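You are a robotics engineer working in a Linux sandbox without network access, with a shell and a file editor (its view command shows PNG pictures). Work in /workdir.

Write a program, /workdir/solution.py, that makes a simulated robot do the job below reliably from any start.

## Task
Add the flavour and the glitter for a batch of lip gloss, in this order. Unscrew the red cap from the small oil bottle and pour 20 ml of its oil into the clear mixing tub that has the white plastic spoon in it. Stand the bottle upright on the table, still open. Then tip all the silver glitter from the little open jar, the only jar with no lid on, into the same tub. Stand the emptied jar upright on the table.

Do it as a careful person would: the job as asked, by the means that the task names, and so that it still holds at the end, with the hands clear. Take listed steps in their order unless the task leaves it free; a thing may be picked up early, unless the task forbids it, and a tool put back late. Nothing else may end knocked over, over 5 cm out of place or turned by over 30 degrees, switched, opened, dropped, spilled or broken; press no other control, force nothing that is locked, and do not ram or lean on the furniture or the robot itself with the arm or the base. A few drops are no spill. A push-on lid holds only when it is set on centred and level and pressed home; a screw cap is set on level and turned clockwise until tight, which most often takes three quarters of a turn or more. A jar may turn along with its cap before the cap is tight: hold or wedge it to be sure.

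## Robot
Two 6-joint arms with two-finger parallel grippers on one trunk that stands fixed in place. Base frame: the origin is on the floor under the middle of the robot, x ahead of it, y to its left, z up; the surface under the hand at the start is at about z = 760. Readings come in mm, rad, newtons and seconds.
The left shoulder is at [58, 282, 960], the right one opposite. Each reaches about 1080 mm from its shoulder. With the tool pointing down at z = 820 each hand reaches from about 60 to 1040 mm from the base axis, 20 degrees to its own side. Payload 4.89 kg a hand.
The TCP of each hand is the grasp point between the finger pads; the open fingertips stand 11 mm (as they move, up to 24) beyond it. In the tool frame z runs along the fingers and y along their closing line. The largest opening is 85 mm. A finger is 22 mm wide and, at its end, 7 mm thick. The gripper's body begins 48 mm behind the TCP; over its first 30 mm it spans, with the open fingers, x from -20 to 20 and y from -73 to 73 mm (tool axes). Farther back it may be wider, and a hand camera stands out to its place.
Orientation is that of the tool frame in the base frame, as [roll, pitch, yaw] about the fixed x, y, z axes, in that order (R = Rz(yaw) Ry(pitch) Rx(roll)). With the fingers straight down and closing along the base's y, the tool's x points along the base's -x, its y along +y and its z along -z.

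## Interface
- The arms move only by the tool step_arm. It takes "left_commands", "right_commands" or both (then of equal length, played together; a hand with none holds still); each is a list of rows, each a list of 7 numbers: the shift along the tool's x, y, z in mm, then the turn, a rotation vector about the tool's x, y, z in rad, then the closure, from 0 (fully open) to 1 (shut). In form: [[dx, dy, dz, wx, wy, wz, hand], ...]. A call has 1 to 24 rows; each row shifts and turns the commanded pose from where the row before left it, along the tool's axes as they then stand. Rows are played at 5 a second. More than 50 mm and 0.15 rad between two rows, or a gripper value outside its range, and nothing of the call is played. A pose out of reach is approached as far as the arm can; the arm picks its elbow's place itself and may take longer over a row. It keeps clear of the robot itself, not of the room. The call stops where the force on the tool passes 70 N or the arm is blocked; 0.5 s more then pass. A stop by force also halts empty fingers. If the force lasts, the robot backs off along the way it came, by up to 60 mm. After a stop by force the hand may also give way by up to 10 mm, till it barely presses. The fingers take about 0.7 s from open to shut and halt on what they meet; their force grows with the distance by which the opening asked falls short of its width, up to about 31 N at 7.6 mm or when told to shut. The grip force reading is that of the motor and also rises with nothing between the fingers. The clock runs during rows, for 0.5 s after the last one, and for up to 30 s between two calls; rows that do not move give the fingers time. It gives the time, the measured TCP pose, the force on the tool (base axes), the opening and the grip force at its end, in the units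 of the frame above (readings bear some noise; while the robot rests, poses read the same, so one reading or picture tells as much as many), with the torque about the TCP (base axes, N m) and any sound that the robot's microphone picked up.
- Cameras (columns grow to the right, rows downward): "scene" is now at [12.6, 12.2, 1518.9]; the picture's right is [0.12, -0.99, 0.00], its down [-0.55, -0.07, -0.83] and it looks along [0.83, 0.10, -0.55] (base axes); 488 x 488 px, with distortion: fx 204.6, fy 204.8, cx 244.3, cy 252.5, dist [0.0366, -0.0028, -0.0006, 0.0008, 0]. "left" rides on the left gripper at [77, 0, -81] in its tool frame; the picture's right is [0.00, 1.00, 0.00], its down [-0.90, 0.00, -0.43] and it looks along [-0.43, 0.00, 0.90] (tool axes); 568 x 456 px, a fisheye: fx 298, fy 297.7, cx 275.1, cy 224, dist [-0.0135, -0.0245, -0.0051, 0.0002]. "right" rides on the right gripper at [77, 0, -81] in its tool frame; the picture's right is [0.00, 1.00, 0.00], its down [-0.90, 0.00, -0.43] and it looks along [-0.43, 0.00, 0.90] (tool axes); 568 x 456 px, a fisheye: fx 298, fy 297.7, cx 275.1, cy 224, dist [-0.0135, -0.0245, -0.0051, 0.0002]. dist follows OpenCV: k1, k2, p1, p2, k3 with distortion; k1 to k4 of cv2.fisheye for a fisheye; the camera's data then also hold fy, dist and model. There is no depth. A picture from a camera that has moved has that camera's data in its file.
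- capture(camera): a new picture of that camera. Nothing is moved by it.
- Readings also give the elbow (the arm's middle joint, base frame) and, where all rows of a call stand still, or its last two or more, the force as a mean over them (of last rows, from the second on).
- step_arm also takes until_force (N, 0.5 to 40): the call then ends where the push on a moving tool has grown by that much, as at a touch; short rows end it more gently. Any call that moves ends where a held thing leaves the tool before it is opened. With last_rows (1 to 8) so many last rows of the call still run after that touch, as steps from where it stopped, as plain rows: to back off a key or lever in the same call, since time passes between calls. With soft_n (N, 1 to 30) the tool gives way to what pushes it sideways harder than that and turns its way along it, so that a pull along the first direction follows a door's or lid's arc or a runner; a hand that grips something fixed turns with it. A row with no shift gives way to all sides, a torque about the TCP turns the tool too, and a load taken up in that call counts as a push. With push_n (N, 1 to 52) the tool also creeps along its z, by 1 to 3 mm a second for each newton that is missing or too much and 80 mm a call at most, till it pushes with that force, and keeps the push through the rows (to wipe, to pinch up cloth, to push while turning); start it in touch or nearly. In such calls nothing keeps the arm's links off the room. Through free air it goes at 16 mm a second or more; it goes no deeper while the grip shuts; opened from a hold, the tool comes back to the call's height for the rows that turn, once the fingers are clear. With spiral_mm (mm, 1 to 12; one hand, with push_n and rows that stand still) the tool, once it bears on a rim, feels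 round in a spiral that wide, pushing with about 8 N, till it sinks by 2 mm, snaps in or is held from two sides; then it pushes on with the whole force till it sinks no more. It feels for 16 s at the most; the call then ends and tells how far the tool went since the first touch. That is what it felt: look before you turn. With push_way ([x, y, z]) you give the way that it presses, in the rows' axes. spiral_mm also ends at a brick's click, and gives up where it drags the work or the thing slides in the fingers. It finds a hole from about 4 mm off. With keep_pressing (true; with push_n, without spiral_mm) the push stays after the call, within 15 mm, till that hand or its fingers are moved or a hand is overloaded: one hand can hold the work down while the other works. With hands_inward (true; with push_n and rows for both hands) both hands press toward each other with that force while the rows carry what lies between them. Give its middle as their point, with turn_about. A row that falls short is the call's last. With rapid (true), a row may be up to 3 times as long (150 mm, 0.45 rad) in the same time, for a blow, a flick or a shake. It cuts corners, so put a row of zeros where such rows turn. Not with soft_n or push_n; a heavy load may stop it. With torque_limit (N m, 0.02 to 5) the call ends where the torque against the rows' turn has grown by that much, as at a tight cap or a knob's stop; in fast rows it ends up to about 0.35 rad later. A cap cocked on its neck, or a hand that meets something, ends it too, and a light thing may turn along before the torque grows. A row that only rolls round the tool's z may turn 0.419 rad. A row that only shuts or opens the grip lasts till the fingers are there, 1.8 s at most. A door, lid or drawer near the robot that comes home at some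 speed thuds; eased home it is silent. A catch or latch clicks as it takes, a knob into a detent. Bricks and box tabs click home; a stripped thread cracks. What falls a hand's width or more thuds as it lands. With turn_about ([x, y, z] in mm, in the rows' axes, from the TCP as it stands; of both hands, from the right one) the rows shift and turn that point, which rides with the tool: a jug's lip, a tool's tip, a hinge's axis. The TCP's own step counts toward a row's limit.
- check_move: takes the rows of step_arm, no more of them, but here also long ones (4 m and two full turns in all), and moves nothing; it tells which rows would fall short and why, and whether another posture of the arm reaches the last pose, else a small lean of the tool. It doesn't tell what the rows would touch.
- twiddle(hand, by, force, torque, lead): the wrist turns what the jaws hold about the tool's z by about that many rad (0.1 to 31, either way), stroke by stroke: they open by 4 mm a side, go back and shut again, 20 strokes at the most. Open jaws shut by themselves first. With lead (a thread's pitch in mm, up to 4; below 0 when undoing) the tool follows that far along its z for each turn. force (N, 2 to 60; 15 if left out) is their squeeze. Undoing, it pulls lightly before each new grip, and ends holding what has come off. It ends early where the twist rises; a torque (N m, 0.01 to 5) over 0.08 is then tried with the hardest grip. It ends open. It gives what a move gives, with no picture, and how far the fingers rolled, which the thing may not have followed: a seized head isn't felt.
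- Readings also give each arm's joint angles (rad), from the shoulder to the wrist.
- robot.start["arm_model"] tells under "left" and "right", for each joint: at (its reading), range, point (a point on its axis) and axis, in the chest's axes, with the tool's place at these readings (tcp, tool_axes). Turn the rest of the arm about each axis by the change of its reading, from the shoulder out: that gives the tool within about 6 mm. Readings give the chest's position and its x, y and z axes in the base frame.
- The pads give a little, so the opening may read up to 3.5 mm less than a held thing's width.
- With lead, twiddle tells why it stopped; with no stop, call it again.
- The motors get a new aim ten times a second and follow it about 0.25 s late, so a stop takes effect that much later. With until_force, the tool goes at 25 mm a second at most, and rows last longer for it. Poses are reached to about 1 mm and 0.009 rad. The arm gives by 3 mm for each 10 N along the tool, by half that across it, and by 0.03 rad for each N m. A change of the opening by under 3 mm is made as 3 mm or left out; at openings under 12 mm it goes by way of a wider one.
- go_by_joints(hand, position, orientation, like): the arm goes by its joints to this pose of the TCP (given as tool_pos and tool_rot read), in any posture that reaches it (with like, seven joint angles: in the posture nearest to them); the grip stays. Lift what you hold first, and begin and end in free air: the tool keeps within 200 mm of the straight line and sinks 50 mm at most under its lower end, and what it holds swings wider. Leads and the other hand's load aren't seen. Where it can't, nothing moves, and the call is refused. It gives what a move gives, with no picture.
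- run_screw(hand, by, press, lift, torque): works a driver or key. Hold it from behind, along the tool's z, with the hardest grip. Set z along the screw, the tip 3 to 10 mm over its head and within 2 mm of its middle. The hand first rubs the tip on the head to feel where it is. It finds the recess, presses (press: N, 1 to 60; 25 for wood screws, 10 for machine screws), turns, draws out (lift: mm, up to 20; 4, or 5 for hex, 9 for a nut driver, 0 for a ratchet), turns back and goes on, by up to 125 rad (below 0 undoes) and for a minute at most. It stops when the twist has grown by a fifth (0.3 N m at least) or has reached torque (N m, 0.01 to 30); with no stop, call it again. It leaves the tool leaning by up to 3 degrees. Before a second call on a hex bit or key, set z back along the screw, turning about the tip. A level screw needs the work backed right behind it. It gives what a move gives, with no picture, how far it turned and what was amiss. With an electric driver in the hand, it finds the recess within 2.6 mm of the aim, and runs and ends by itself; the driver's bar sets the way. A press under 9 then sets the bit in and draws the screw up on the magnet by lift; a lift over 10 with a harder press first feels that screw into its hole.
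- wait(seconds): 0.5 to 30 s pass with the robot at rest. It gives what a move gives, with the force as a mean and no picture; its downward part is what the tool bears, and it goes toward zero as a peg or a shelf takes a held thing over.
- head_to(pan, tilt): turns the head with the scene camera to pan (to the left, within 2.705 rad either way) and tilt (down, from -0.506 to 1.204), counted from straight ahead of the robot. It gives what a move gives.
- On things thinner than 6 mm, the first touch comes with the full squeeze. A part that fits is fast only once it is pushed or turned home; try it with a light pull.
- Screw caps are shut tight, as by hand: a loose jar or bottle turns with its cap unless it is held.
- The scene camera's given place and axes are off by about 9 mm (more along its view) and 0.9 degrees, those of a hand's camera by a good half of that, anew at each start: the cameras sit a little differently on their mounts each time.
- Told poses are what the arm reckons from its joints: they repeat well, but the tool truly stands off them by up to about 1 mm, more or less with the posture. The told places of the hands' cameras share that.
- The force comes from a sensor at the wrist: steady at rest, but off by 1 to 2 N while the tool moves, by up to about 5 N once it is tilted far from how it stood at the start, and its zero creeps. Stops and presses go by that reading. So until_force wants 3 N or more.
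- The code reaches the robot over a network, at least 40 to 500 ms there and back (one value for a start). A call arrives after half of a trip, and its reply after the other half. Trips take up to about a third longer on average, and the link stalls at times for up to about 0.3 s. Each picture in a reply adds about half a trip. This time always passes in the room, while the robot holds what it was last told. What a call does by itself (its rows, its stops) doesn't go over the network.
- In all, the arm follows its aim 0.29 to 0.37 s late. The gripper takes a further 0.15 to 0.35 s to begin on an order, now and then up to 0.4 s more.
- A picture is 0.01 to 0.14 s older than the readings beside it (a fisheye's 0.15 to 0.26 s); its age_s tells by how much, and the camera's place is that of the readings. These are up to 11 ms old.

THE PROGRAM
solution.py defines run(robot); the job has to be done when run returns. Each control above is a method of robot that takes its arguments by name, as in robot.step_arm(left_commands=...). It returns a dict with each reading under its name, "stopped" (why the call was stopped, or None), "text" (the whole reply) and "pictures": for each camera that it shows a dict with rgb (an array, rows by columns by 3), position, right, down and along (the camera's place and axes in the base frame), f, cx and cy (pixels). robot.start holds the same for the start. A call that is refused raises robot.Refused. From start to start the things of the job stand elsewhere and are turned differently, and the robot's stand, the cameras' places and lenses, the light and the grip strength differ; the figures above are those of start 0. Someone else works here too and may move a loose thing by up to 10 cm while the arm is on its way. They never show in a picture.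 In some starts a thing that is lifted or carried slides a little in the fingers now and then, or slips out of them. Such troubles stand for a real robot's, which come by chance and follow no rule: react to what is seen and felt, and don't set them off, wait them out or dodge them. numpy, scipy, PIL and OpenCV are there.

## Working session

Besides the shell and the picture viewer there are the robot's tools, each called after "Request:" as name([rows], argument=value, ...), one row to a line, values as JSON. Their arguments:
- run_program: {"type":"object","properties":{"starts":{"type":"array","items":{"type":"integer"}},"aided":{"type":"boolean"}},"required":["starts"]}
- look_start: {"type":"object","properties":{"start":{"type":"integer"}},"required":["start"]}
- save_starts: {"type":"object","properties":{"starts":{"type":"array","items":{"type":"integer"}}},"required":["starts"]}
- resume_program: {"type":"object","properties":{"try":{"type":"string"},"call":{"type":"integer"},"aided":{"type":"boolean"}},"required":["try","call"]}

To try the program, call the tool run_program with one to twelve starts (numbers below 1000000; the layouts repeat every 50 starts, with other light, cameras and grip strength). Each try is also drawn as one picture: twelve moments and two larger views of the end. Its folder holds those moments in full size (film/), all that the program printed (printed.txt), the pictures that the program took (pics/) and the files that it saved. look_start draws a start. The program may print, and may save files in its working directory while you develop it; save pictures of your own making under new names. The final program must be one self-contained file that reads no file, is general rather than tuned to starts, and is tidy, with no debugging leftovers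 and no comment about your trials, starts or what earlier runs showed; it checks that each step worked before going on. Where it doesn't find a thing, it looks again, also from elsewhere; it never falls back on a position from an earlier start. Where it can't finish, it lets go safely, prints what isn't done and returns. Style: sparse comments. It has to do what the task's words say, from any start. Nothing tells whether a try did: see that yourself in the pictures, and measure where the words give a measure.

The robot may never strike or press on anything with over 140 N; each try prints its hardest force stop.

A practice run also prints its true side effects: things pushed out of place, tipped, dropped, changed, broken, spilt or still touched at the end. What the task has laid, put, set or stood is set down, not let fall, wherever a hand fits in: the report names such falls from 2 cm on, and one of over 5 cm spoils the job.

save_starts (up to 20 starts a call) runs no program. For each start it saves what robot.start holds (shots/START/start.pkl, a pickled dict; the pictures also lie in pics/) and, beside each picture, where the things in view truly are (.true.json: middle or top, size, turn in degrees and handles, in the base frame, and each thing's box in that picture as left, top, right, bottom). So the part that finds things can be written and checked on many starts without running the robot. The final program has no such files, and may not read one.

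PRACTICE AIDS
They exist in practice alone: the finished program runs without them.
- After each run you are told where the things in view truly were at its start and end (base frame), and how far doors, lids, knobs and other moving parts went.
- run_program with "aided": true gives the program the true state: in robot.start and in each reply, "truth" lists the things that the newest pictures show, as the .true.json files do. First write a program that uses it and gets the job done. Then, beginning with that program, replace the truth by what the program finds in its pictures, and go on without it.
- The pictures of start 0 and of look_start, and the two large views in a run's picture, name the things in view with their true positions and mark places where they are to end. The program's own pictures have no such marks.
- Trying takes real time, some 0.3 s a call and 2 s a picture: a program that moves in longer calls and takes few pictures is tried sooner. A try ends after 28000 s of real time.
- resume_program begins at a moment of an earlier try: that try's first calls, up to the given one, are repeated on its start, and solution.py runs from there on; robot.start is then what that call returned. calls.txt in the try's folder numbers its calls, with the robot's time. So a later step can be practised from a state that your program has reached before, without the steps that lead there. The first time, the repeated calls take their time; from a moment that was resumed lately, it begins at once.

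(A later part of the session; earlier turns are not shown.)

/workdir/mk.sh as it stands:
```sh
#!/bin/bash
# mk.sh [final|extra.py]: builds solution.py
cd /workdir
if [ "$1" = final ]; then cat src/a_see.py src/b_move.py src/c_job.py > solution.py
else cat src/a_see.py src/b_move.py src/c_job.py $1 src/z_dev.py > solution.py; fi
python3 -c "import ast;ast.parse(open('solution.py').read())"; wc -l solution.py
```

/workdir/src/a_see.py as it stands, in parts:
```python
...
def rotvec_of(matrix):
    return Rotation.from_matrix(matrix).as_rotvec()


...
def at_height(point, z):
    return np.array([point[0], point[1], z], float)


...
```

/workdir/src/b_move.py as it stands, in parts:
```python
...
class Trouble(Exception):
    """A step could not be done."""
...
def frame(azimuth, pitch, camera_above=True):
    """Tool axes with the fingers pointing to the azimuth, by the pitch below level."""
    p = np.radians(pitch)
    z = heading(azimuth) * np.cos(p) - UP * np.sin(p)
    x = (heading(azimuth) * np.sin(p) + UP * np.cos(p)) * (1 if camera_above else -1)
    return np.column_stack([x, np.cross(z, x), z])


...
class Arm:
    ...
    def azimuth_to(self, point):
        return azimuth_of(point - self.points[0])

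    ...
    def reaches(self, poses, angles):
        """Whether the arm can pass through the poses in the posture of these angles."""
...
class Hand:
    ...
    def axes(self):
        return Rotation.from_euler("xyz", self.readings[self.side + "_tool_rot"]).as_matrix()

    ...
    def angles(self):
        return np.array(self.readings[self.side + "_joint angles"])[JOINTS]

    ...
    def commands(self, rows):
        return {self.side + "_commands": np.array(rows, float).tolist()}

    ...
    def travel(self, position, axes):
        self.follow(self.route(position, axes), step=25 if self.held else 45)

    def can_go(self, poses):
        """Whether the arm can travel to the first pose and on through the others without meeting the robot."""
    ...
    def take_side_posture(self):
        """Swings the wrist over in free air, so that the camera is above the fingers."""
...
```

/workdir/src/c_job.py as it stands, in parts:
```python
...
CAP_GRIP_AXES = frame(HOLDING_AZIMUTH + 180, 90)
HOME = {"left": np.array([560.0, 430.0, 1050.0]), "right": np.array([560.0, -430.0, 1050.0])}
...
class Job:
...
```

Request:
run_program(starts=[1,4,7,13,22,28], aided=true)

```text
start 1: the program ran to its end; ended at 193 s after 109 calls; force stops 0; side effects: glitter silver tipped; glitter silver was dropped, not set down; picture: runs/031_start1/film.png
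truly, at the start (base frame, mm): cherry oil bottle middle [753.0, -6.0, 806.0], turned 82.0 degrees; mixing tub middle [910.0, 50.0, 799.0], turned -76.0 degrees; work table top [925.0, 0.0, 760.0], turned -90.0 degrees; glitter jar middle [677.0, -68.0, 776.0], turned 121.0 degrees; lid middle [650.0, -300.0, 764.0], turned -90.0 degrees; lid middle [753.0, -6.0, 849.0], turned 82.0 degrees
truly, at the end (base frame, mm): cherry oil bottle middle [753.0, -6.0, 806.0], turned 82.0 degrees; mixing tub middle [910.0, 50.0, 799.0], turned -76.0 degrees; work table top [925.0, 0.0, 760.0], turned -90.0 degrees; glitter jar middle [417.0, 41.0, 20.0], turned 160.0 degrees; lid middle [650.0, -300.0, 764.0], turned -90.0 degrees; kitchen scale tare button middle [824.0, 405.0, 779.0], slid to -0.0 (shut 0.0, open 2.0); pigment pouch middle [858.0, -488.0, 763.0], turned -93.0 degrees; pigment pouch middle [861.0, -381.0, 763.0], turned -86.0 degrees; kitchen scale middle [910.0, 460.0, 769.0], turned -90.0 degrees; purple pouch zip middle [900.0, -490.0, 763.0], turned to -0.0 degrees (shut 0.0, open 70.0); red pouch zip middle [902.0, -378.0, 763.0], turned to -0.0 degrees (shut 0.0, open 70.0)
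truly, parts that move: kitchen scale tare button slides from 0 (shut) to 2 (open) mm: -0 at the start, -0 to -0 on the way, -0 at the end; blue pouch zip turns from 0 (shut) to 70 (open) degrees: -0 at the start, -0 to -0 on the way, -0 at the end; purple pouch zip turns from 0 (shut) to 70 (open) degrees: -0 at the start, -0 to -0 on the way, -0 at the end; red pouch zip turns from 0 (shut) to 70 (open) degrees: -0 at the start, -0 to -0 on the way, -0 at the end; alcohol spray trigger turns from 0 (shut) to 20 (open) degrees: -0 at the start, -0 to -0 on the way, -0 at the end
fake: upside down mouth 121.99066603916316 at [582.041 -70.917 760.   ]
Trying again: fake.
Stopped: the hand has no way to the jar. Not done: tip in the glitter, stand the jar on the table.
t 192.7 weights None None tilt None

start 4: the program ran to its end; ended at 132 s after 83 calls; force stops 0; side effects: glitter silver was dropped, not set down; picture: runs/031_start4/film.png
truly, at the start (base frame, mm): cherry oil bottle middle [647.0, 87.0, 806.0], turned -174.0 degrees; mixing tub middle [910.0, 0.0, 799.0], turned -76.0 degrees; work table top [925.0, -50.0, 760.0], turned -90.0 degrees; glitter jar middle [752.0, 16.0, 776.0], turned -23.0 degrees; lid middle [647.0, 87.0, 849.0], turned -174.0 degrees; kitchen scale tare button middle [824.0, 355.0, 779.0], slid to -0.0 (shut 0.0, open 2.0); lid middle [650.0, -350.0, 764.0], turned -90.0 degrees
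truly, at the end (base frame, mm): cherry oil bottle middle [647.0, 87.0, 806.0], turned -174.0 degrees; mixing tub middle [910.0, 0.0, 799.0], turned -76.0 degrees; work table top [925.0, -50.0, 760.0], turned -90.0 degrees; glitter jar middle [587.0, -90.0, 776.0], turned -8.0 degrees; lid middle [650.0, -350.0, 764.0], turned -90.0 degrees; kitchen scale tare button middle [824.0, 355.0, 779.0], slid to -0.0 (shut 0.0, open 2.0); lid middle [647.0, 87.0, 849.0], turned -174.0 degrees; pigment pouch middle [861.0, -431.0, 763.0], turned -86.0 degrees; pigment pouch middle [858.0, -538.0, 763.0], turned -93.0 degrees; glitter jar middle [830.0, 650.0, 776.0], turned -87.0 degrees; red pouch zip middle [903.0, -428.0, 763.0], turned to -0.0 degrees (shut 0.0, open 70.0); kitchen scale middle [910.0, 410.0, 769.0], turned -90.0 degrees
truly, parts that move: kitchen scale tare button slides from 0 (shut) to 2 (open) mm: -0 at the start, -0 to -0 on the way, -0 at the end; blue pouch zip turns from 0 (shut) to 70 (open) degrees: -0 at the start, -0 to -0 on the way, -0 at the end; red pouch zip turns from 0 (shut) to 70 (open) degrees: -0 at the start, -0 to -0 on the way, -0 at the end; purple pouch zip turns from 0 (shut) to 70 (open) degrees: -0 at the start, -0 to -0 on the way, -0 at the end; alcohol spray trigger turns from 0 (shut) to 20 (open) degrees: -0 at the start, -0 to -0 on the way, -0 at the end
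fake: upside down mouth 120.85595650967328 at [642.771 -39.444 760.   ]
Stopped: the hand has no way to the jar. Not done: tip in the glitter, stand the jar on the table.
t 131.8 weights None None tilt None

start 7: the program ran to its end; ended at 174 s after 99 calls; force stops 0; side effects: none; picture: runs/031_start7/film.png
truly, at the start (base frame, mm): cherry oil bottle middle [698.0, 225.0, 806.0], turned -10.0 degrees; mixing tub middle [960.0, 50.0, 799.0], turned -76.0 degrees; work table top [975.0, 0.0, 760.0], turned -90.0 degrees; glitter jar middle [713.0, -207.0, 776.0], turned -77.0 degrees; lid middle [698.0, 225.0, 849.0], turned -10.0 degrees; kitchen scale tare button middle [874.0, 405.0, 779.0], slid to -0.0 (shut 0.0, open 2.0); lid middle [700.0, -300.0, 764.0], turned -90.0 degrees
truly, at the end (base frame, mm): cherry oil bottle middle [698.0, 225.0, 806.0], turned -10.0 degrees; mixing tub middle [960.0, 50.0, 799.0], turned -76.0 degrees; work table top [975.0, 0.0, 760.0], turned -90.0 degrees; glitter jar middle [681.0, -94.0, 776.0], turned -96.0 degrees; lid middle [698.0, 225.0, 849.0], turned -10.0 degrees; lid middle [700.0, -300.0, 764.0], turned -90.0 degrees; kitchen scale tare button middle [874.0, 405.0, 779.0], slid to -0.0 (shut 0.0, open 2.0)
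truly, parts that move: kitchen scale tare button slides from 0 (shut) to 2 (open) mm: -0 at the start, -0 to -0 on the way, -0 at the end; blue pouch zip turns from 0 (shut) to 70 (open) degrees: -0 at the start, -0 to -0 on the way, -0 at the end; alcohol spray trigger turns from 0 (shut) to 20 (open) degrees: -0 at the start, -0 to -0 on the way, -0 at the end; red pouch zip turns from 0 (shut) to 70 (open) degrees: -0 at the start, -0 to -0 on the way, -0 at the end; purple pouch zip turns from 0 (shut) to 70 (open) degrees: -0 at the start, -0 to -0 on the way, -0 at the end
fake: lying mouth -40.89235009619202 at [ 655.406 -129.494  760.   ]
Trying again: fake.
Done.
t 173.8 weights None None tilt None

start 13: the program ran to its end; ended at 162 s after 99 calls; force stops 0; side effects: none; picture: runs/031_start13/film.png
truly, at the start (base frame, mm): cherry oil bottle middle [588.0, 161.0, 806.0], turned 128.0 degrees; mixing tub middle [910.0, 0.0, 799.0], turned -76.0 degrees; work table top [925.0, -50.0, 760.0], turned -90.0 degrees; glitter jar middle [715.0, -239.0, 776.0], turned -55.0 degrees; lid middle [588.0, 161.0, 849.0], turned 128.0 degrees; lid middle [650.0, -350.0, 764.0], turned -90.0 degrees; pigment pouch middle [861.0, -431.0, 763.0], turned -86.0 degrees
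truly, at the end (base frame, mm): cherry oil bottle middle [588.0, 161.0, 806.0], turned 128.0 degrees; mixing tub middle [910.0, 0.0, 799.0], turned -76.0 degrees; work table top [925.0, -50.0, 760.0], turned -90.0 degrees; glitter jar middle [646.0, -231.0, 776.0], turned -57.0 degrees; lid middle [650.0, -350.0, 764.0], turned -90.0 degrees; lid middle [588.0, 161.0, 849.0], turned 128.0 degrees; kitchen scale tare button middle [824.0, 355.0, 779.0], slid to -0.0 (shut 0.0, open 2.0); pigment pouch middle [861.0, -431.0, 763.0], turned -86.0 degrees; pigment pouch middle [858.0, -538.0, 763.0], turned -93.0 degrees; glitter jar middle [830.0, 650.0, 776.0], turned -87.0 degrees; red pouch zip middle [902.0, -428.0, 763.0], turned to -0.0 degrees (shut 0.0, open 70.0); kitchen scale middle [910.0, 410.0, 769.0], turned -90.0 degrees
truly, parts that move: kitchen scale tare button slides from 0 (shut) to 2 (open) mm: -0 at the start, -0 to -0 on the way, -0 at the end; blue pouch zip turns from 0 (shut) to 70 (open) degrees: -0 at the start, -0 to -0 on the way, -0 at the end; red pouch zip turns from 0 (shut) to 70 (open) degrees: -0 at the start, -0 to -0 on the way, -0 at the end; purple pouch zip turns from 0 (shut) to 70 (open) degrees: -0 at the start, -0 to -0 on the way, -0 at the end
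fake: lying mouth 16.01488805978858 at [ 660.615 -242.674  760.   ]
Trying again: fake.
Done.
t 161.9 weights None None tilt None

start 22: the program ran to its end; ended at 54 s after 35 calls; force stops 0; side effects: none; picture: runs/031_start22/film.png
truly, at the start (base frame, mm): cherry oil bottle middle [603.0, -56.0, 806.0], turned -12.0 degrees; mixing tub middle [860.0, -50.0, 799.0], turned -76.0 degrees; work table top [875.0, -100.0, 760.0], turned -90.0 degrees; glitter jar middle [669.0, -74.0, 776.0], turned -166.0 degrees; lid middle [600.0, -400.0, 764.0], turned -90.0 degrees; lid middle [603.0, -56.0, 849.0], turned -12.0 degrees; kitchen scale tare button middle [774.0, 305.0, 779.0], slid to -0.0 (shut 0.0, open 2.0); pigment pouch middle [811.0, -481.0, 763.0], turned -86.0 degrees; pigment pouch middle [839.0, -190.0, 768.0], turned -42.0 degrees
truly, at the end (base frame, mm): cherry oil bottle middle [603.0, -56.0, 806.0], turned -12.0 degrees; mixing tub middle [860.0, -50.0, 799.0], turned -76.0 degrees; work table top [875.0, -100.0, 760.0], turned -90.0 degrees; glitter jar middle [669.0, -74.0, 776.0], turned -166.0 degrees; lid middle [600.0, -400.0, 764.0], turned -90.0 degrees; kitchen scale tare button middle [774.0, 305.0, 779.0], slid to -0.0 (shut 0.0, open 2.0); lid middle [780.0, 600.0, 791.0], turned -87.0 degrees; pigment pouch middle [811.0, -481.0, 763.0], turned -86.0 degrees; pigment pouch middle [808.0, -588.0, 763.0], turned -93.0 degrees; red pouch zip middle [852.0, -478.0, 763.0], turned to -0.0 degrees (shut 0.0, open 70.0); kitchen scale middle [860.0, 360.0, 769.0], turned -90.0 degrees; lid middle [603.0, -56.0, 849.0], turned -12.0 degrees; vanilla oil bottle middle [890.0, 560.0, 806.0], turned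 -81.0 degrees; purple pouch zip middle [849.0, -590.0, 763.0], turned to -0.0 degrees (shut 0.0, open 70.0)
truly, parts that move: kitchen scale tare button slides from 0 (shut) to 2 (open) mm: -0 at the start, -0 to -0 on the way, -0 at the end; blue pouch zip turns from 0 (shut) to 70 (open) degrees: -0 at the start, -0 to -0 on the way, -0 at the end; red pouch zip turns from 0 (shut) to 70 (open) degrees: -0 at the start, -0 to -0 on the way, -0 at the end; purple pouch zip turns from 0 (shut) to 70 (open) degrees: -0 at the start, -0 to -0 on the way, -0 at the end
Stopped: the hand has no way to the jar. Not done: tip in the glitter, stand the jar on the table.
t 53.7 weights None None tilt None

start 28: the program ran to its end; ended at 131 s after 80 calls; force stops 0; side effects: glitter silver tipped; picture: runs/031_start28/film.png
truly, at the start (base frame, mm): cherry oil bottle middle [786.0, 75.0, 806.0], turned -63.0 degrees; mixing tub middle [960.0, -50.0, 799.0], turned -76.0 degrees; work table top [975.0, -100.0, 760.0], turned -90.0 degrees; glitter jar middle [706.0, -96.0, 776.0], turned -29.0 degrees; lid middle [700.0, -400.0, 764.0], turned -90.0 degrees; lid middle [786.0, 75.0, 849.0], turned -63.0 degrees
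truly, at the end (base frame, mm): cherry oil bottle middle [786.0, 75.0, 806.0], turned -63.0 degrees; mixing tub middle [960.0, -50.0, 799.0], turned -76.0 degrees; work table top [975.0, -100.0, 760.0], turned -90.0 degrees; glitter jar middle [637.0, -101.0, 780.0], turned -142.0 degrees; lid middle [700.0, -400.0, 764.0], turned -90.0 degrees; kitchen scale tare button middle [874.0, 305.0, 779.0], slid to -0.0 (shut 0.0, open 2.0); lid middle [880.0, 600.0, 791.0], turned -87.0 degrees
truly, parts that move: kitchen scale tare button slides from 0 (shut) to 2 (open) mm: -0 at the start, -0 to -0 on the way, -0 at the end; blue pouch zip turns from 0 (shut) to 70 (open) degrees: -0 at the start, -0 to -0 on the way, -0 at the end; red pouch zip turns from 0 (shut) to 70 (open) degrees: -0 at the start, -0 to -0 on the way, -0 at the end
fake: lying mouth -88.2013672818689 at [627.908 -97.963 760.   ]
Trying again: fake.
Stopped: the hand has no way to the jar. Not done: tip in the glitter, stand the jar on the table.
t 130.6 weights None None tilt None
```

```bash
cd /workdir && for s in 1 4 28; do echo == $s; awk '/_drop_hover/{f=1} f' runs/031_start$s/log.txt | sed 's/pour_glitter>//; s/array//g' | cut -c1-210 | head -60; done
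```

```text
== 1
104.2 IN[-3  0  8]t33 r _drop_hover>travel n16 [582.7, -70.7, 931.3] w40.8 F[-0.3, -1.1, 0.4] 
106.5 IN[-3  0  9]t63 r _drop_hover>travel n13 [581.0, -71.2, 929.5] w40.8 F[-0.7, -0.8, 0.7] 
109.4 IN[-2  0  8]t62 r _drop_hover>move n10 [582.0, -71.5, 791.6] w40.8 F[-0.2, -1.4, 5.0] 
111.5 r _drop_hover>grip n1 [582.0, -71.5, 791.7] w85.2 F[0.2, -0.9, 0.8] 
113.0 r _drop_hover>move n3 [582.2, -71.4, 890.6] w85.2 F[0.4, -1.2, 0.9] 
114.1 l _drop_hover>recover_jar>park>travel n1 [559.9, 430.0, 1049.9] w85.2 F[0.4, -3.5, -1.3] 
115.2 r _drop_hover>recover_jar>flipped>sight_fallen_jar>move n1 [582.0, -71.2, 929.6] w85.2 F[-0.1, -1.1, 0.6] 
116.3 r _drop_hover>recover_jar>flipped>sight_fallen_jar>grip n1 [581.9, -71.1, 929.4] w85.2 F[-0.3, -1.1, 0.4] 
118.9 r _drop_hover>recover_jar>flipped>sight_fallen_jar>search>look_at>travel n7 [422.7, -179.1, 990.4] w85.2 F[-1.6, -1.5, 1.4] 
  PIC 19 right _drop_hover>recover_jar>flipped>sight_fallen_jar>search>look_at {'cher': ([753.0, -6.0, 806.0], 0), 'mixi': ([910.0, 50.0, 799.0], 0), 'glit': ([585.0, -62.0, 780.0], 96)}
121.2 r _drop_hover>recover_jar>flipped>sight_fallen_jar>search>look_at>travel n4 [482.2, -236.7, 989.9] w85.2 F[-1.2, -0.1, 0.5] 
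  PIC 20 right _drop_hover>recover_jar>flipped>sight_fallen_jar>search>look_at {'cher': ([753.0, -6.0, 806.0], 0), 'mixi': ([910.0, 50.0, 799.0], 0), 'glit': ([585.0, -62.0, 780.0], 96)}
124.2 r _drop_hover>recover_jar>flipped>sight_fallen_jar>search>look_at>travel n7 [391.1, -100.4, 990.2] w85.2 F[-1.2, -2.3, 1.4] 
  PIC 21 right _drop_hover>recover_jar>flipped>sight_fallen_jar>search>look_at {'cher': ([753.0, -6.0, 806.0], 0), 'mixi': ([910.0, 50.0, 799.0], 0), 'glit': ([585.0, -62.0, 780.0], 96)}
     = find_fallen_jar (([584.7, -56.4, 781. ]), ([0.174, 0.985, 0.   ]))
130.3 r _drop_hover>recover_jar>flipped>sight_fallen_jar>search>finder>look_at>travel n4 [553.1, -78.1, 929.4] w85.2 F[-1.5, -0.5, 1.6] 
  PIC 22 right _drop_hover>recover_jar>flipped>sight_fallen_jar>search>finder>look_at {'cher': ([753.0, -6.0, 806.0], 0), 'mixi': ([910.0, 50.0, 799.0], 0), 'glit': ([585.0, -62.0, 780.0], 96)}
     = find_fallen_jar (([584.7, -55.4, 781. ]), ([0.174, 0.985, 0.   ]))
137.8 r _drop_hover>recover_jar n24 [580.2, -78.0, 810.5] w85.2 F[-0.9, 0.7, 0.6] 
139.1 r _drop_hover>recover_jar n2 [582.9, -67.6, 787.9] w85.2 F[-1.1, 0.2, 0.6] 
141.0 r _drop_hover>recover_jar>grip n1 [582.8, -67.6, 788.1] w40.8 F[-0.9, 0.4, 0.4] 
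146.8 IN[-1  0 11]t163 r _drop_hover>recover_jar n24 [552.7, -77.5, 929.9] w40.8 F[-0.7, -0.6, 1.0] 
149.5 IN[-2  1 11]t173 r _drop_hover>travel n9 [575.4, -74.1, 796.9] w40.8 F[-2.5, -1.7, 1.1] 
151.7 IN[-2  0 11]t173 r _drop_hover>touch_down>move n11 [575.3, -73.8, 784.4] w40.8 F[-1.8, -1.3, 2.9] stopped in row 7 (right hand): the force on the tool changed by as much as was asked; the commanded pose n
153.6 r _drop_hover>grip n1 [575.2, -73.9, 784.4] w85.2 F[-2.2, -1.4, 2.0] 
155.1 r _drop_hover>move n3 [574.7, -74.4, 884.8] w85.2 F[-2.1, -1.8, 2.0] 
156.4 r _drop_hover>move n2 [573.2, -100.8, 949.0] w85.2 F[-2.1, -1.7, 1.1] 
158.5 r _drop_hover>grip n1 [573.3, -100.8, 949.1] w0.0 F[-2.4, -2.1, 0.9] 
159.6 l take>recover_jar>park>travel n1 [559.9, 430.1, 1049.8] w85.2 F[-0.6, -2.8, -1.0] 
160.7 r take>recover_jar>sight_fallen_jar>move n1 [573.3, -100.8, 949.1] w0.0 F[-2.4, -2.0, 1.1] 
163.0 r take>recover_jar>sight_fallen_jar>grip n1 [573.2, -100.8, 949.1] w84.8 F[-2.2, -2.0, 1.1] 
165.2 r take>recover_jar>sight_fallen_jar>search>look_at>travel n5 [409.0, -201.8, 990.1] w84.8 F[-1.8, -1.4, 1.5] 
  PIC 23 right take>recover_jar>sight_fallen_jar>search>look_at {'cher': ([753.0, -6.0, 806.0], 0), 'mixi': ([910.0, 50.0, 799.0], 0), 'glit': ([586.0, -69.0, 776.0], 180)}
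167.8 r take>recover_jar>sight_fallen_jar>search>look_at>travel n4 [468.3, -262.7, 990.0] w84.8 F[-1.3, -0.1, 0.5] 
  PIC 24 right take>recover_jar>sight_fallen_jar>search>look_at {'cher': ([753.0, -6.0, 806.0], 0), 'mixi': ([910.0, 50.0, 799.0], 0), 'glit': ([586.0, -69.0, 776.0], 180)}
170.8 r take>recover_jar>sight_fallen_jar>search>look_at>travel n7 [381.2, -123.4, 989.3] w84.8 F[-1.1, -2.4, 1.6] 
  PIC 25 right take>recover_jar>sight_fallen_jar>search>look_at {'cher': ([753.0, -6.0, 806.0], 0), 'mixi': ([910.0, 50.0, 799.0], 0), 'glit': ([586.0, -69.0, 776.0], 180)}
     = find_fallen_jar (([583.3, -70.8, 770.3]), ([-0., -0., -1.]))
177.0 r take>recover_jar>sight_fallen_jar>search>finder>look_at>travel n5 [551.1, -92.2, 929.1] w84.8 F[-2.1, -1.0, 0.8] 
  PIC 26 right take>recover_jar>sight_fallen_jar>search>finder>look_at {'cher': ([753.0, -6.0, 806.0], 0), 'mixi': ([910.0, 50.0, 799.0], 0), 'glit': ([586.0, -69.0, 776.0], 180)}
     = find_fallen_jar (([583.3, -70.8, 770.3]), ([-0., -0., -1.]))
182.9 r take>recover_jar n16 [578.2, -74.2, 782.7] w84.8 F[-3.0, -1.4, 1.4] 
184.6 r take>recover_jar>grip n1 [578.3, -74.4, 782.8] w40.8 F[-2.9, -1.6, 1.5] 
187.3 r take>recover_jar n9 [551.0, -92.3, 930.1] w40.8 F[-1.2, -0.9, 0.7] 
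189.1 r let_go>grip n1 [550.9, -92.3, 929.8] w51.6 F[-1.4, -0.8, 0.8] 
191.6 r let_go>park>travel n8 [560.6, -429.8, 1051.1] w51.6 F[-2.0, -2.5, 1.9] 
192.7 l let_go>park>travel n1 [559.9, 429.8, 1050.0] w85.2 F[-0.2, -3.6, -0.4] 
== 4
93.5 IN[-3  0  8]t34 r _drop_hover>travel n13 [642.6, -39.8, 930.4] w40.7 F[-0.1, 0.6, 0.1] 
95.3 IN[-3 -1  8]t53 r _drop_hover>travel n13 [641.7, -40.9, 928.4] w40.7 F[0.2, 0.1, 0.0] 
98.0 IN[-3  0  7]t52 r _drop_hover>move n10 [642.0, -40.1, 791.7] w40.7 F[-0.4, -0.4, 4.1] 
99.8 r _drop_hover>grip n1 [642.0, -40.3, 790.5] w85.1 F[0.0, 0.5, 0.3] 
101.1 r _drop_hover>move n3 [642.9, -39.9, 890.6] w85.1 F[0.0, 0.4, 0.0] 
102.1 l _drop_hover>recover_jar>park>travel n1 [559.8, 429.7, 1050.3] w85.1 F[0.3, -2.1, -3.4] 
103.0 r _drop_hover>recover_jar>flipped>sight_fallen_jar>move n1 [642.3, -39.5, 929.6] w85.1 F[0.1, 0.2, 0.0] 
104.0 r _drop_hover>recover_jar>flipped>sight_fallen_jar>grip n1 [642.6, -39.5, 929.5] w85.1 F[0.2, 0.1, -0.3] 
105.9 r _drop_hover>recover_jar>flipped>sight_fallen_jar>search>look_at>travel n5 [481.5, -145.6, 990.7] w85.1 F[-0.2, 1.2, 0.4] 
  PIC 19 right _drop_hover>recover_jar>flipped>sight_fallen_jar>search>look_at {'cher': ([647.0, 87.0, 806.0], 0), 'mixi': ([910.0, 0.0, 799.0], 0), 'glit': ([830.0, 650.0, 776.0], 0)}
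107.8 r _drop_hover>recover_jar>flipped>sight_fallen_jar>search>look_at>travel n4 [541.3, -203.2, 990.8] w85.1 F[-0.7, 0.7, -0.2] 
  PIC 20 right _drop_hover>recover_jar>flipped>sight_fallen_jar>search>look_at {'cher': ([647.0, 87.0, 806.0], 0), 'mixi': ([910.0, 0.0, 799.0], 0), 'glit': ([830.0, 650.0, 776.0], 0)}
110.3 r _drop_hover>recover_jar>flipped>sight_fallen_jar>search>look_at>travel n7 [452.7, -67.4, 989.2] w85.1 F[-0.6, 0.9, 0.9] 
  PIC 21 right _drop_hover>recover_jar>flipped>sight_fallen_jar>search>look_at {'cher': ([647.0, 87.0, 806.0], 0), 'mixi': ([910.0, 0.0, 799.0], 0), 'glit': ([830.0, 650.0, 776.0], 0)}
     = find_fallen_jar (([635.4, -59.9, 781.7]), ([0., 0., 1.]))
116.1 r _drop_hover>recover_jar>flipped>sight_fallen_jar>search>finder>look_at>travel n4 [602.1, -80.4, 930.2] w85.1 F[-0.7, 0.9, 0.4] 
  PIC 22 right _drop_hover>recover_jar>flipped>sight_fallen_jar>search>finder>look_at {'cher': ([647.0, 87.0, 806.0], 0), 'mixi': ([910.0, 0.0, 799.0], 0), 'glit': ([830.0, 650.0, 776.0], 0)}
     = find_fallen_jar (([635.4, -58.9, 781.7]), ([0., 0., 1.]))
121.3 r _drop_hover>recover_jar n15 [629.5, -62.2, 782.8] w85.1 F[-1.4, 1.6, 0.7] 
124.1 r _drop_hover>recover_jar>grip n1 [630.3, -62.3, 782.7] w40.7 F[-1.6, 1.5, 0.9] 
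126.7 r _drop_hover>recover_jar n9 [601.5, -80.6, 930.5] w40.7 F[-0.4, 1.0, -0.1] 
128.3 r let_go>grip n1 [601.6, -80.5, 930.3] w51.7 F[-0.4, 0.9, 0.2] 
130.8 r let_go>park>travel n9 [560.0, -430.2, 1050.6] w51.7 F[-1.2, 1.6, 1.0] 
131.8 l let_go>park>travel n1 [559.8, 430.2, 1050.2] w85.1 F[0.5, -2.3, -3.9] 
== 28
96.7 IN[-2  0  7]t33 r _drop_hover>travel n15 [627.7, -97.2, 930.6] w40.9 F[-0.3, 0.2, 0.3] 
99.4 IN[-3  0  8]t67 r _drop_hover>travel n16 [626.8, -97.9, 929.3] w40.9 F[-0.9, 1.1, 0.0] 
102.1 IN[-3 -1  8]t67 r _drop_hover>move n10 [628.0, -98.3, 791.0] w40.9 F[-0.2, 0.7, 4.2] 
103.6 r _drop_hover>grip n1 [628.1, -98.4, 789.5] w84.8 F[-0.6, 0.3, 0.3] 
105.0 r _drop_hover>move n3 [627.9, -98.6, 890.2] w84.8 F[0.3, 0.1, 0.3] 
107.9 r _drop_hover>move n11 [652.3, -115.1, 949.8] w84.8 F[-1.1, 0.6, 1.1] 
109.8 r _drop_hover>grip n1 [652.3, -114.9, 949.8] w0.0 F[-0.7, 1.2, 1.3] 
111.5 l take>recover_jar>park>travel n1 [560.3, 429.1, 1048.5] w85.1 F[0.4, 1.2, 4.1] 
112.5 r take>recover_jar>sight_fallen_jar>move n1 [652.3, -114.9, 949.8] w0.0 F[-0.8, 1.1, 1.7] 
114.3 r take>recover_jar>sight_fallen_jar>grip n1 [652.3, -114.9, 949.8] w85.1 F[-0.9, 0.8, 1.4] 
116.2 r take>recover_jar>sight_fallen_jar>search>look_at>travel n5 [480.4, -202.8, 988.9] w85.1 F[-0.2, -0.2, 0.8] 
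  PIC 19 right take>recover_jar>sight_fallen_jar>search>look_at {'cher': ([786.0, 75.0, 806.0], 0), 'mixi': ([960.0, -50.0, 799.0], 0), 'glit': ([637.0, -101.0, 780.0], 96)}
117.9 r take>recover_jar>sight_fallen_jar>search>look_at>travel n4 [534.5, -266.6, 990.4] w85.1 F[-0.6, 1.2, 0.8] 
  PIC 20 right take>recover_jar>sight_fallen_jar>search>look_at {'cher': ([786.0, 75.0, 806.0], 0), 'mixi': ([960.0, -50.0, 799.0], 0), 'glit': ([637.0, -101.0, 780.0], 96)}
120.3 r take>recover_jar>sight_fallen_jar>search>look_at>travel n7 [458.3, -122.7, 988.8] w85.1 F[-1.3, 0.4, 1.5] 
  PIC 21 right take>recover_jar>sight_fallen_jar>search>look_at {'cher': ([786.0, 75.0, 806.0], 0), 'mixi': ([960.0, -50.0, 799.0], 0), 'glit': ([637.0, -101.0, 780.0], 96)}
     = find_fallen_jar (([ 642.3, -107.4,  781. ]), ([ 0.643, -0.766, -0.   ]))
126.0 r take>recover_jar>sight_fallen_jar>search>finder>look_at>travel n4 [609.2, -126.1, 930.4] w85.1 F[-1.0, 0.3, 1.0] 
  PIC 22 right take>recover_jar>sight_fallen_jar>search>finder>look_at {'cher': ([786.0, 75.0, 806.0], 0), 'mixi': ([960.0, -50.0, 799.0], 0), 'glit': ([637.0, -101.0, 780.0], 96)}
     = find_fallen_jar (([ 643.3, -107.4,  781. ]), ([ 0.643, -0.766, -0.   ]))
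129.7 r let_go>park>travel n8 [560.1, -430.5, 1049.0] w85.1 F[-0.5, 1.4, 1.1] 
130.6 l let_go>park>travel n1 [560.2, 429.7, 1050.1] w85.1 F[0.7, 0.0, 3.9] 
```

```bash
cd /workdir && cat > x_probe.py <<'E'

def _probe(self):
    right = self.right
    out = open('probe.txt', 'w')
    for posture in ('top', 'side'):
        if posture == 'side':
            right.travel(HOME["right"] + [60, 150, 0], CAP_GRIP_AXES)
            right.take_side_posture()
        for x, y in ((540, -100), (640, -100), (760, 0)):
            spot = np.array([x, y, 930.0]); az = right.arm.azimuth_to(spot)
            right.travel(spot, frame(az, 50) if posture == 'side' else frame(az, 80, False))
            print(posture, x, y, right.angles.round(2), file=out)
            for p in (60, 70, 80, 90, 117):
                line = ''
                for d in range(-165, 180, 30):
                    poses = [(spot, frame(az + d, p)), (at_height(spot, 788), frame(az + d, p))]
                    a = right.can_go(poses); b = right.arm.reaches(poses, right.angles)
                    line += ('Y' if a else '.') + ('y' if b else '.') + ' '
                print('  ', p, line, file=out, flush=True)
            path = [(right.position, right.axes), (spot, frame(az + 90, 117))]
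            rows = [[*(goal - position) @ axes, *rotvec_of(axes.T @ goal_axes), 0] for (position, axes), (goal, goal_axes) in zip(path, path[1:])]
            print(right.robot.check_move(**right.commands(rows))['text'][:500], file=out)
    raise Trouble('probe')
Job.survey = _probe
Job.let_go = lambda self: None
E
./mk.sh x_probe.py; for s in 7 13; do echo == $s; awk '/_drop_hover/{f=1} f' runs/031_start$s/log.txt | sed 's/pour_glitter>//; s/array//g' | grep -v PIC | cut -c1-150 | head -24; done
```

```text
1342 solution.py
== 7
107.8 IN[-7  0  8]t34 r _drop_hover>travel n16 [655.2, -129.8, 930.4] w39.3 F[-0.6, -0.6, 1.0] 
110.5 IN[-10   0   8]t55 r _drop_hover>travel n11 [653.9, -130.5, 928.7] w38.0 F[-0.3, -0.1, 0.3] 
113.5 IN[-9  0  7]t54 r _drop_hover>move n10 [654.8, -130.2, 793.1] w38.0 F[-0.1, -0.2, 9.8] 
115.9 r _drop_hover>grip n1 [654.7, -130.2, 793.0] w85.3 F[-0.7, -0.7, 0.9] 
117.5 r _drop_hover>move n3 [655.4, -130.2, 889.8] w85.3 F[-0.6, -0.7, 0.3] 
119.9 r _drop_hover>move n7 [636.4, -165.0, 950.7] w85.3 F[-2.1, -1.9, 1.1] 
122.1 r _drop_hover>grip n1 [636.5, -165.0, 950.4] w0.0 F[-1.6, -1.8, 1.2] 
123.3 l take>recover_jar>park>travel n1 [559.5, 429.6, 1049.7] w85.3 F[0.1, 0.9, -0.7] 
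124.5 r take>recover_jar>sight_fallen_jar>move n1 [636.5, -165.0, 950.4] w0.0 F[-1.9, -1.8, 1.1] 
126.7 r take>recover_jar>sight_fallen_jar>grip n1 [636.5, -165.0, 950.4] w84.8 F[-1.8, -1.6, 1.1] 
129.0 r take>recover_jar>sight_fallen_jar>search>look_at>travel n5 [459.9, -242.3, 988.7] w84.8 F[-1.1, -1.2, 1.3] 
131.6 r take>recover_jar>sight_fallen_jar>search>look_at>travel n4 [509.6, -309.7, 989.8] w84.8 F[-1.9, -1.3, 0.4] 
135.0 r take>recover_jar>sight_fallen_jar>search>look_at>travel n7 [443.0, -161.2, 989.7] w84.8 F[-0.1, -0.8, 1.5] 
     = find_fallen_jar (([ 629. , -127.5,  781.7]), ([0., 0., 1.]))
140.8 r take>recover_jar>sight_fallen_jar>search>finder>look_at>travel n4 [595.3, -145.3, 929.8] w84.8 F[-1.3, -1.4, 1.3] 
     = find_fallen_jar (([ 628. , -127.5,  781.7]), ([0., 0., 1.]))
144.6 r take>grasp>close_in>travel n5 [511.3, -186.2, 846.7] w84.8 F[-2.0, -2.1, 1.7] 
     = find_jar (([ 628.043, -127.536,  760.   ]), 0.9962113499641418)
147.4 r take>grasp>close_in>move n4 [584.8, -150.4, 803.9] w84.8 F[-2.4, -2.3, 1.6] 
     = find_jar (([ 627.539, -128.328,  760.   ]), 0.9841334819793701)
149.7 r take>grasp>close_in>move n2 [622.8, -130.6, 782.1] w84.8 F[-1.9, -2.3, 1.5] 
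     = find_jar (([ 627.147, -128.7  ,  760.   ]), 0.894738769158721)
152.9 r take>grasp>grip n1 [622.7, -130.7, 782.2] w40.7 F[-2.1, -2.4, 1.3] 
154.6 IN[-3  0  8]t0 r take>move n4 [622.9, -130.9, 812.5] w40.7 F[-1.7, -2.0, 1.1] 
== 13
101.9 IN[-3  0  9]t33 r _drop_hover>travel n16 [661.7, -243.0, 931.1] w40.3 F[-0.4, -0.6, -0.8] 
103.6 IN[-3 -1  8]t52 r _drop_hover>travel n8 [660.1, -243.1, 929.2] w40.3 F[-0.2, 0.0, -0.3] 
106.5 IN[-3  0  7]t51 r _drop_hover>move n10 [660.7, -242.1, 791.9] w40.3 F[-0.7, -0.3, 5.6] 
108.5 r _drop_hover>grip n1 [660.7, -242.1, 792.0] w85.1 F[-0.1, -0.2, 0.4] 
110.0 r _drop_hover>move n3 [660.9, -242.6, 890.2] w85.1 F[0.2, 0.1, -0.6] 
112.3 r _drop_hover>move n7 [639.9, -211.9, 949.5] w85.1 F[-0.5, -0.8, -2.3] 
114.3 r _drop_hover>grip n1 [640.1, -211.8, 949.5] w0.0 F[-0.2, -0.5, -2.0] 
116.3 l take>recover_jar>park>travel n1 [558.7, 430.2, 1049.8] w85.1 F[0.0, -0.7, 2.3] 
117.3 r take>recover_jar>sight_fallen_jar>move n1 [640.1, -211.8, 949.5] w0.0 F[-0.1, -0.4, -2.0] 
119.4 r take>recover_jar>sight_fallen_jar>grip n1 [640.1, -211.7, 949.5] w84.7 F[-0.1, -0.7, -2.3] 
121.5 r take>recover_jar>sight_fallen_jar>search>look_at>travel n5 [459.2, -277.7, 990.5] w84.7 F[-0.3, -0.5, -1.5] 
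123.8 r take>recover_jar>sight_fallen_jar>search>look_at>travel n4 [503.4, -347.7, 989.8] w84.7 F[-0.7, -0.4, -0.1] 
126.8 r take>recover_jar>sight_fallen_jar>search>look_at>travel n7 [447.8, -193.5, 989.5] w84.7 F[-0.1, -0.8, -2.1] 
     = find_fallen_jar (([ 640.1, -249.3,  781.7]), ([0., 0., 1.]))
132.1 r take>recover_jar>sight_fallen_jar>search>finder>look_at>travel n4 [602.8, -259.7, 929.8] w84.7 F[-0.3, -0.1, -1.5] 
     = find_fallen_jar (([ 641.1, -249.3,  781.7]), ([0., 0., 1.]))
135.8 r take>grasp>close_in>travel n5 [516.6, -285.5, 845.3] w84.7 F[-0.6, -0.3, -2.4] 
     = find_jar (([ 640.396, -249.882,  760.   ]), 0.9970206618309021)
138.2 r take>grasp>close_in>move n4 [593.5, -263.9, 804.0] w84.7 F[-0.7, -0.6, -2.2] 
     = find_jar (([ 639.371, -250.492,  760.   ]), 0.9924454689025879)
140.2 r take>grasp>close_in>move n2 [634.1, -252.2, 782.2] w84.7 F[0.0, -0.7, -1.7] 
     = find_jar (([ 639.223, -250.747,  760.   ]), 0.8777827080339193)
143.5 r take>grasp>grip n1 [634.2, -252.1, 782.3] w40.3 F[-0.1, -0.8, -1.9] 
145.2 IN[-2  0  9]t1 r take>move n4 [634.0, -252.3, 811.8] w40.3 F[0.0, -0.5, -2.6] 
```

Request:
run_program(starts=[1], aided=true)

```text
start 1: the program ran to its end; ended at 121 s after 375 calls; force stops 0; side effects: none; picture: runs/032_start1/film.png
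truly, at the start (base frame, mm): cherry oil bottle middle [753.0, -6.0, 806.0], turned 82.0 degrees; mixing tub middle [910.0, 50.0, 799.0], turned -76.0 degrees; work table top [925.0, 0.0, 760.0], turned -90.0 degrees; glitter jar middle [677.0, -68.0, 776.0], turned 121.0 degrees; lid middle [650.0, -300.0, 764.0], turned -90.0 degrees; lid middle [753.0, -6.0, 849.0], turned 82.0 degrees
truly, at the end (base frame, mm): cherry oil bottle middle [753.0, -6.0, 806.0], turned 82.0 degrees; mixing tub middle [910.0, 50.0, 799.0], turned -76.0 degrees; work table top [925.0, 0.0, 760.0], turned -90.0 degrees; glitter jar middle [677.0, -68.0, 776.0], turned 121.0 degrees; lid middle [753.0, -6.0, 849.0], turned 82.0 degrees; plastic spoon middle [913.0, 81.0, 805.0], turned -137.0 degrees; pigment pouch middle [889.0, -90.0, 768.0], turned -42.0 degrees; blue pouch zip middle [917.0, -59.0, 768.0], turned to -0.0 degrees (shut 0.0, open 70.0); work towel middle [978.0, 0.0, 763.0], its own corners [[788.0, 301.0, 763.0], [788.0, -299.0, 763.0], [1169.0, -300.0, 763.0], [1168.0, 300.0, 763.0]], 100% lying open; foil pouch middle [1045.0, -107.0, 776.0], turned -12.0 degrees; lid middle [650.0, -300.0, 764.0], turned -90.0 degrees; pigment pouch middle [861.0, -381.0, 763.0], turned -86.0 degrees; kitchen scale tare button middle [824.0, 405.0, 779.0], slid to -0.0 (shut 0.0, open 2.0); red pouch zip middle [902.0, -378.0, 763.0], turned to -0.0 degrees (shut 0.0, open 70.0)
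truly, parts that move: blue pouch zip turns from 0 (shut) to 70 (open) degrees: -0 at the start, -0 to -0 on the way, -0 at the end; red pouch zip turns from 0 (shut) to 70 (open) degrees: -0 at the start, -0 to -0 on the way, -0 at the end; kitchen scale tare button slides from 0 (shut) to 2 (open) mm: -0 at the start, -0 to -0 on the way, -0 at the end; alcohol spray trigger turns from 0 (shut) to 20 (open) degrees: -0 at the start, -0 to -0 on the way, -0 at the end; purple pouch zip turns from 0 (shut) to 70 (open) degrees: -0 at the start, -0 to -0 on the way, -0 at the end
Stopped: probe. Not done: find the things, unscrew the cap, pour 20 ml of oil, stand the bottle on the table, tip in the glitter, stand the jar on the table.
t 103.6 weights None None tilt None
```

```bash
cd /workdir && cat runs/032_start1/probe.txt
```

```text
top 540 -100 [ 0.34  0.23  1.94  2.34  1.53 -0.25]
   60 Yy Yy Yy Yy Yy .. Yy Yy Yy Yy Yy Yy 
   70 Yy Yy Yy Yy Yy .. Yy Yy Yy Yy Yy Yy 
   80 Yy Yy Yy Yy Yy .. Yy Yy Yy Yy Yy Yy 
   90 Yy Yy Yy Yy Yy .. Yy Yy Yy Yy Yy Yy 
   117 Yy Yy Yy Yy Yy .. Yy Yy Yy Yy Yy Yy 
every row is in reach
top 640 -100 [ 0.29  0.41  1.69  2.28  1.54 -0.21]
   60 Yy Yy Yy Yy Yy Y. Yy Yy Yy Yy Yy Yy 
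   70 Yy Yy Yy Yy Yy Y. Yy Yy Yy Yy Yy Yy 
   80 Yy Yy Yy Yy Yy Y. Yy Yy Yy Yy Yy Yy 
   90 Yy Yy Yy Yy Yy Y. Yy Yy Yy Yy Yy Yy 
   117 Yy Yy Yy Yy Yy .. Yy Yy Yy Yy Yy Yy 
every row is in reach
top 760 0 [ 0.36  0.75  1.12  2.05  1.54 -0.17]
   60 .. .. Yy Yy Yy Y. Yy Yy Yy Yy .. .. 
   70 Y. Yy Yy Yy Yy Y. Yy Yy Yy Yy Yy Y. 
   80 Yy Yy Yy Yy Yy Y. Yy Yy Yy Yy Yy Yy 
   90 Yy Yy Yy Yy Yy Y. Yy Yy Yy Yy Yy Yy 
   117 Yy Yy Yy Yy .. .. .. Y. Yy Yy Yy Yy 
every row is in reach
side 540 -100 [ 0.26  0.32  1.75 -0.4  -1.37 -0.25]
   60 .. .. .. Yy Yy Yy Yy Yy .. .. .. .. 
   70 .. .. .. Y. Yy Yy Yy Yy .. .. .. .. 
   80 .. .. .. .. Y. Yy Y. Y. .. .. .. .. 
   90 .. .. .. .. .. .. .. .. .. .. .. .. 
   117 Yy Yy .. .. .. .. .. .. .. Yy Yy .. 
right hand would fall short: row 1 (row 1: joint 4 at its end (1 is at the shoulder); short by 2.0 mm and 0.349 rad; another posture of the arm reaches the last pose)
side 640 -100 [ 0.23  0.5   1.47 -0.49 -1.39 -0.21]
   60 .. .. .. .. Yy Yy Yy Yy .. .. .. .. 
   70 .. .. .. .. Y. Yy Yy Y. .. .. .. .. 
   80 .. .. .. .. .. .. .. .. .. .. .. .. 
   90 .. .. .. .. .. .. .. .. .. .. .. .. 
   117 Yy Y. .. .. .. .. .. .. .. .. Yy Y. 
right hand would fall short: row 1 (row 1: joint 4 at its end (1 is at the shoulder); short by 2.0 mm and 0.82 rad; another posture of the arm reaches the last pose)
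side 760 0 [ 0.34  0.91  0.77 -0.77 -1.44 -0.15]
   60 .. .. .. .. .. Y. Y. .. .. .. .. .. 
   70 .. .. .. .. .. .. .. .. .. .. .. .. 
   80 .. .. .. .. .. .. .. .. .. .. .. .. 
   90 .. .. .. .. .. .. .. .. .. .. .. .. 
   117 .. .. .. .. .. .. .. .. .. .. .. .. 
right hand would fall short: row 1 (row 1: joint 4 at its end (1 is at the shoulder); short by 1.0 mm and 1.501 rad; another posture of the arm reaches the last pose)
```

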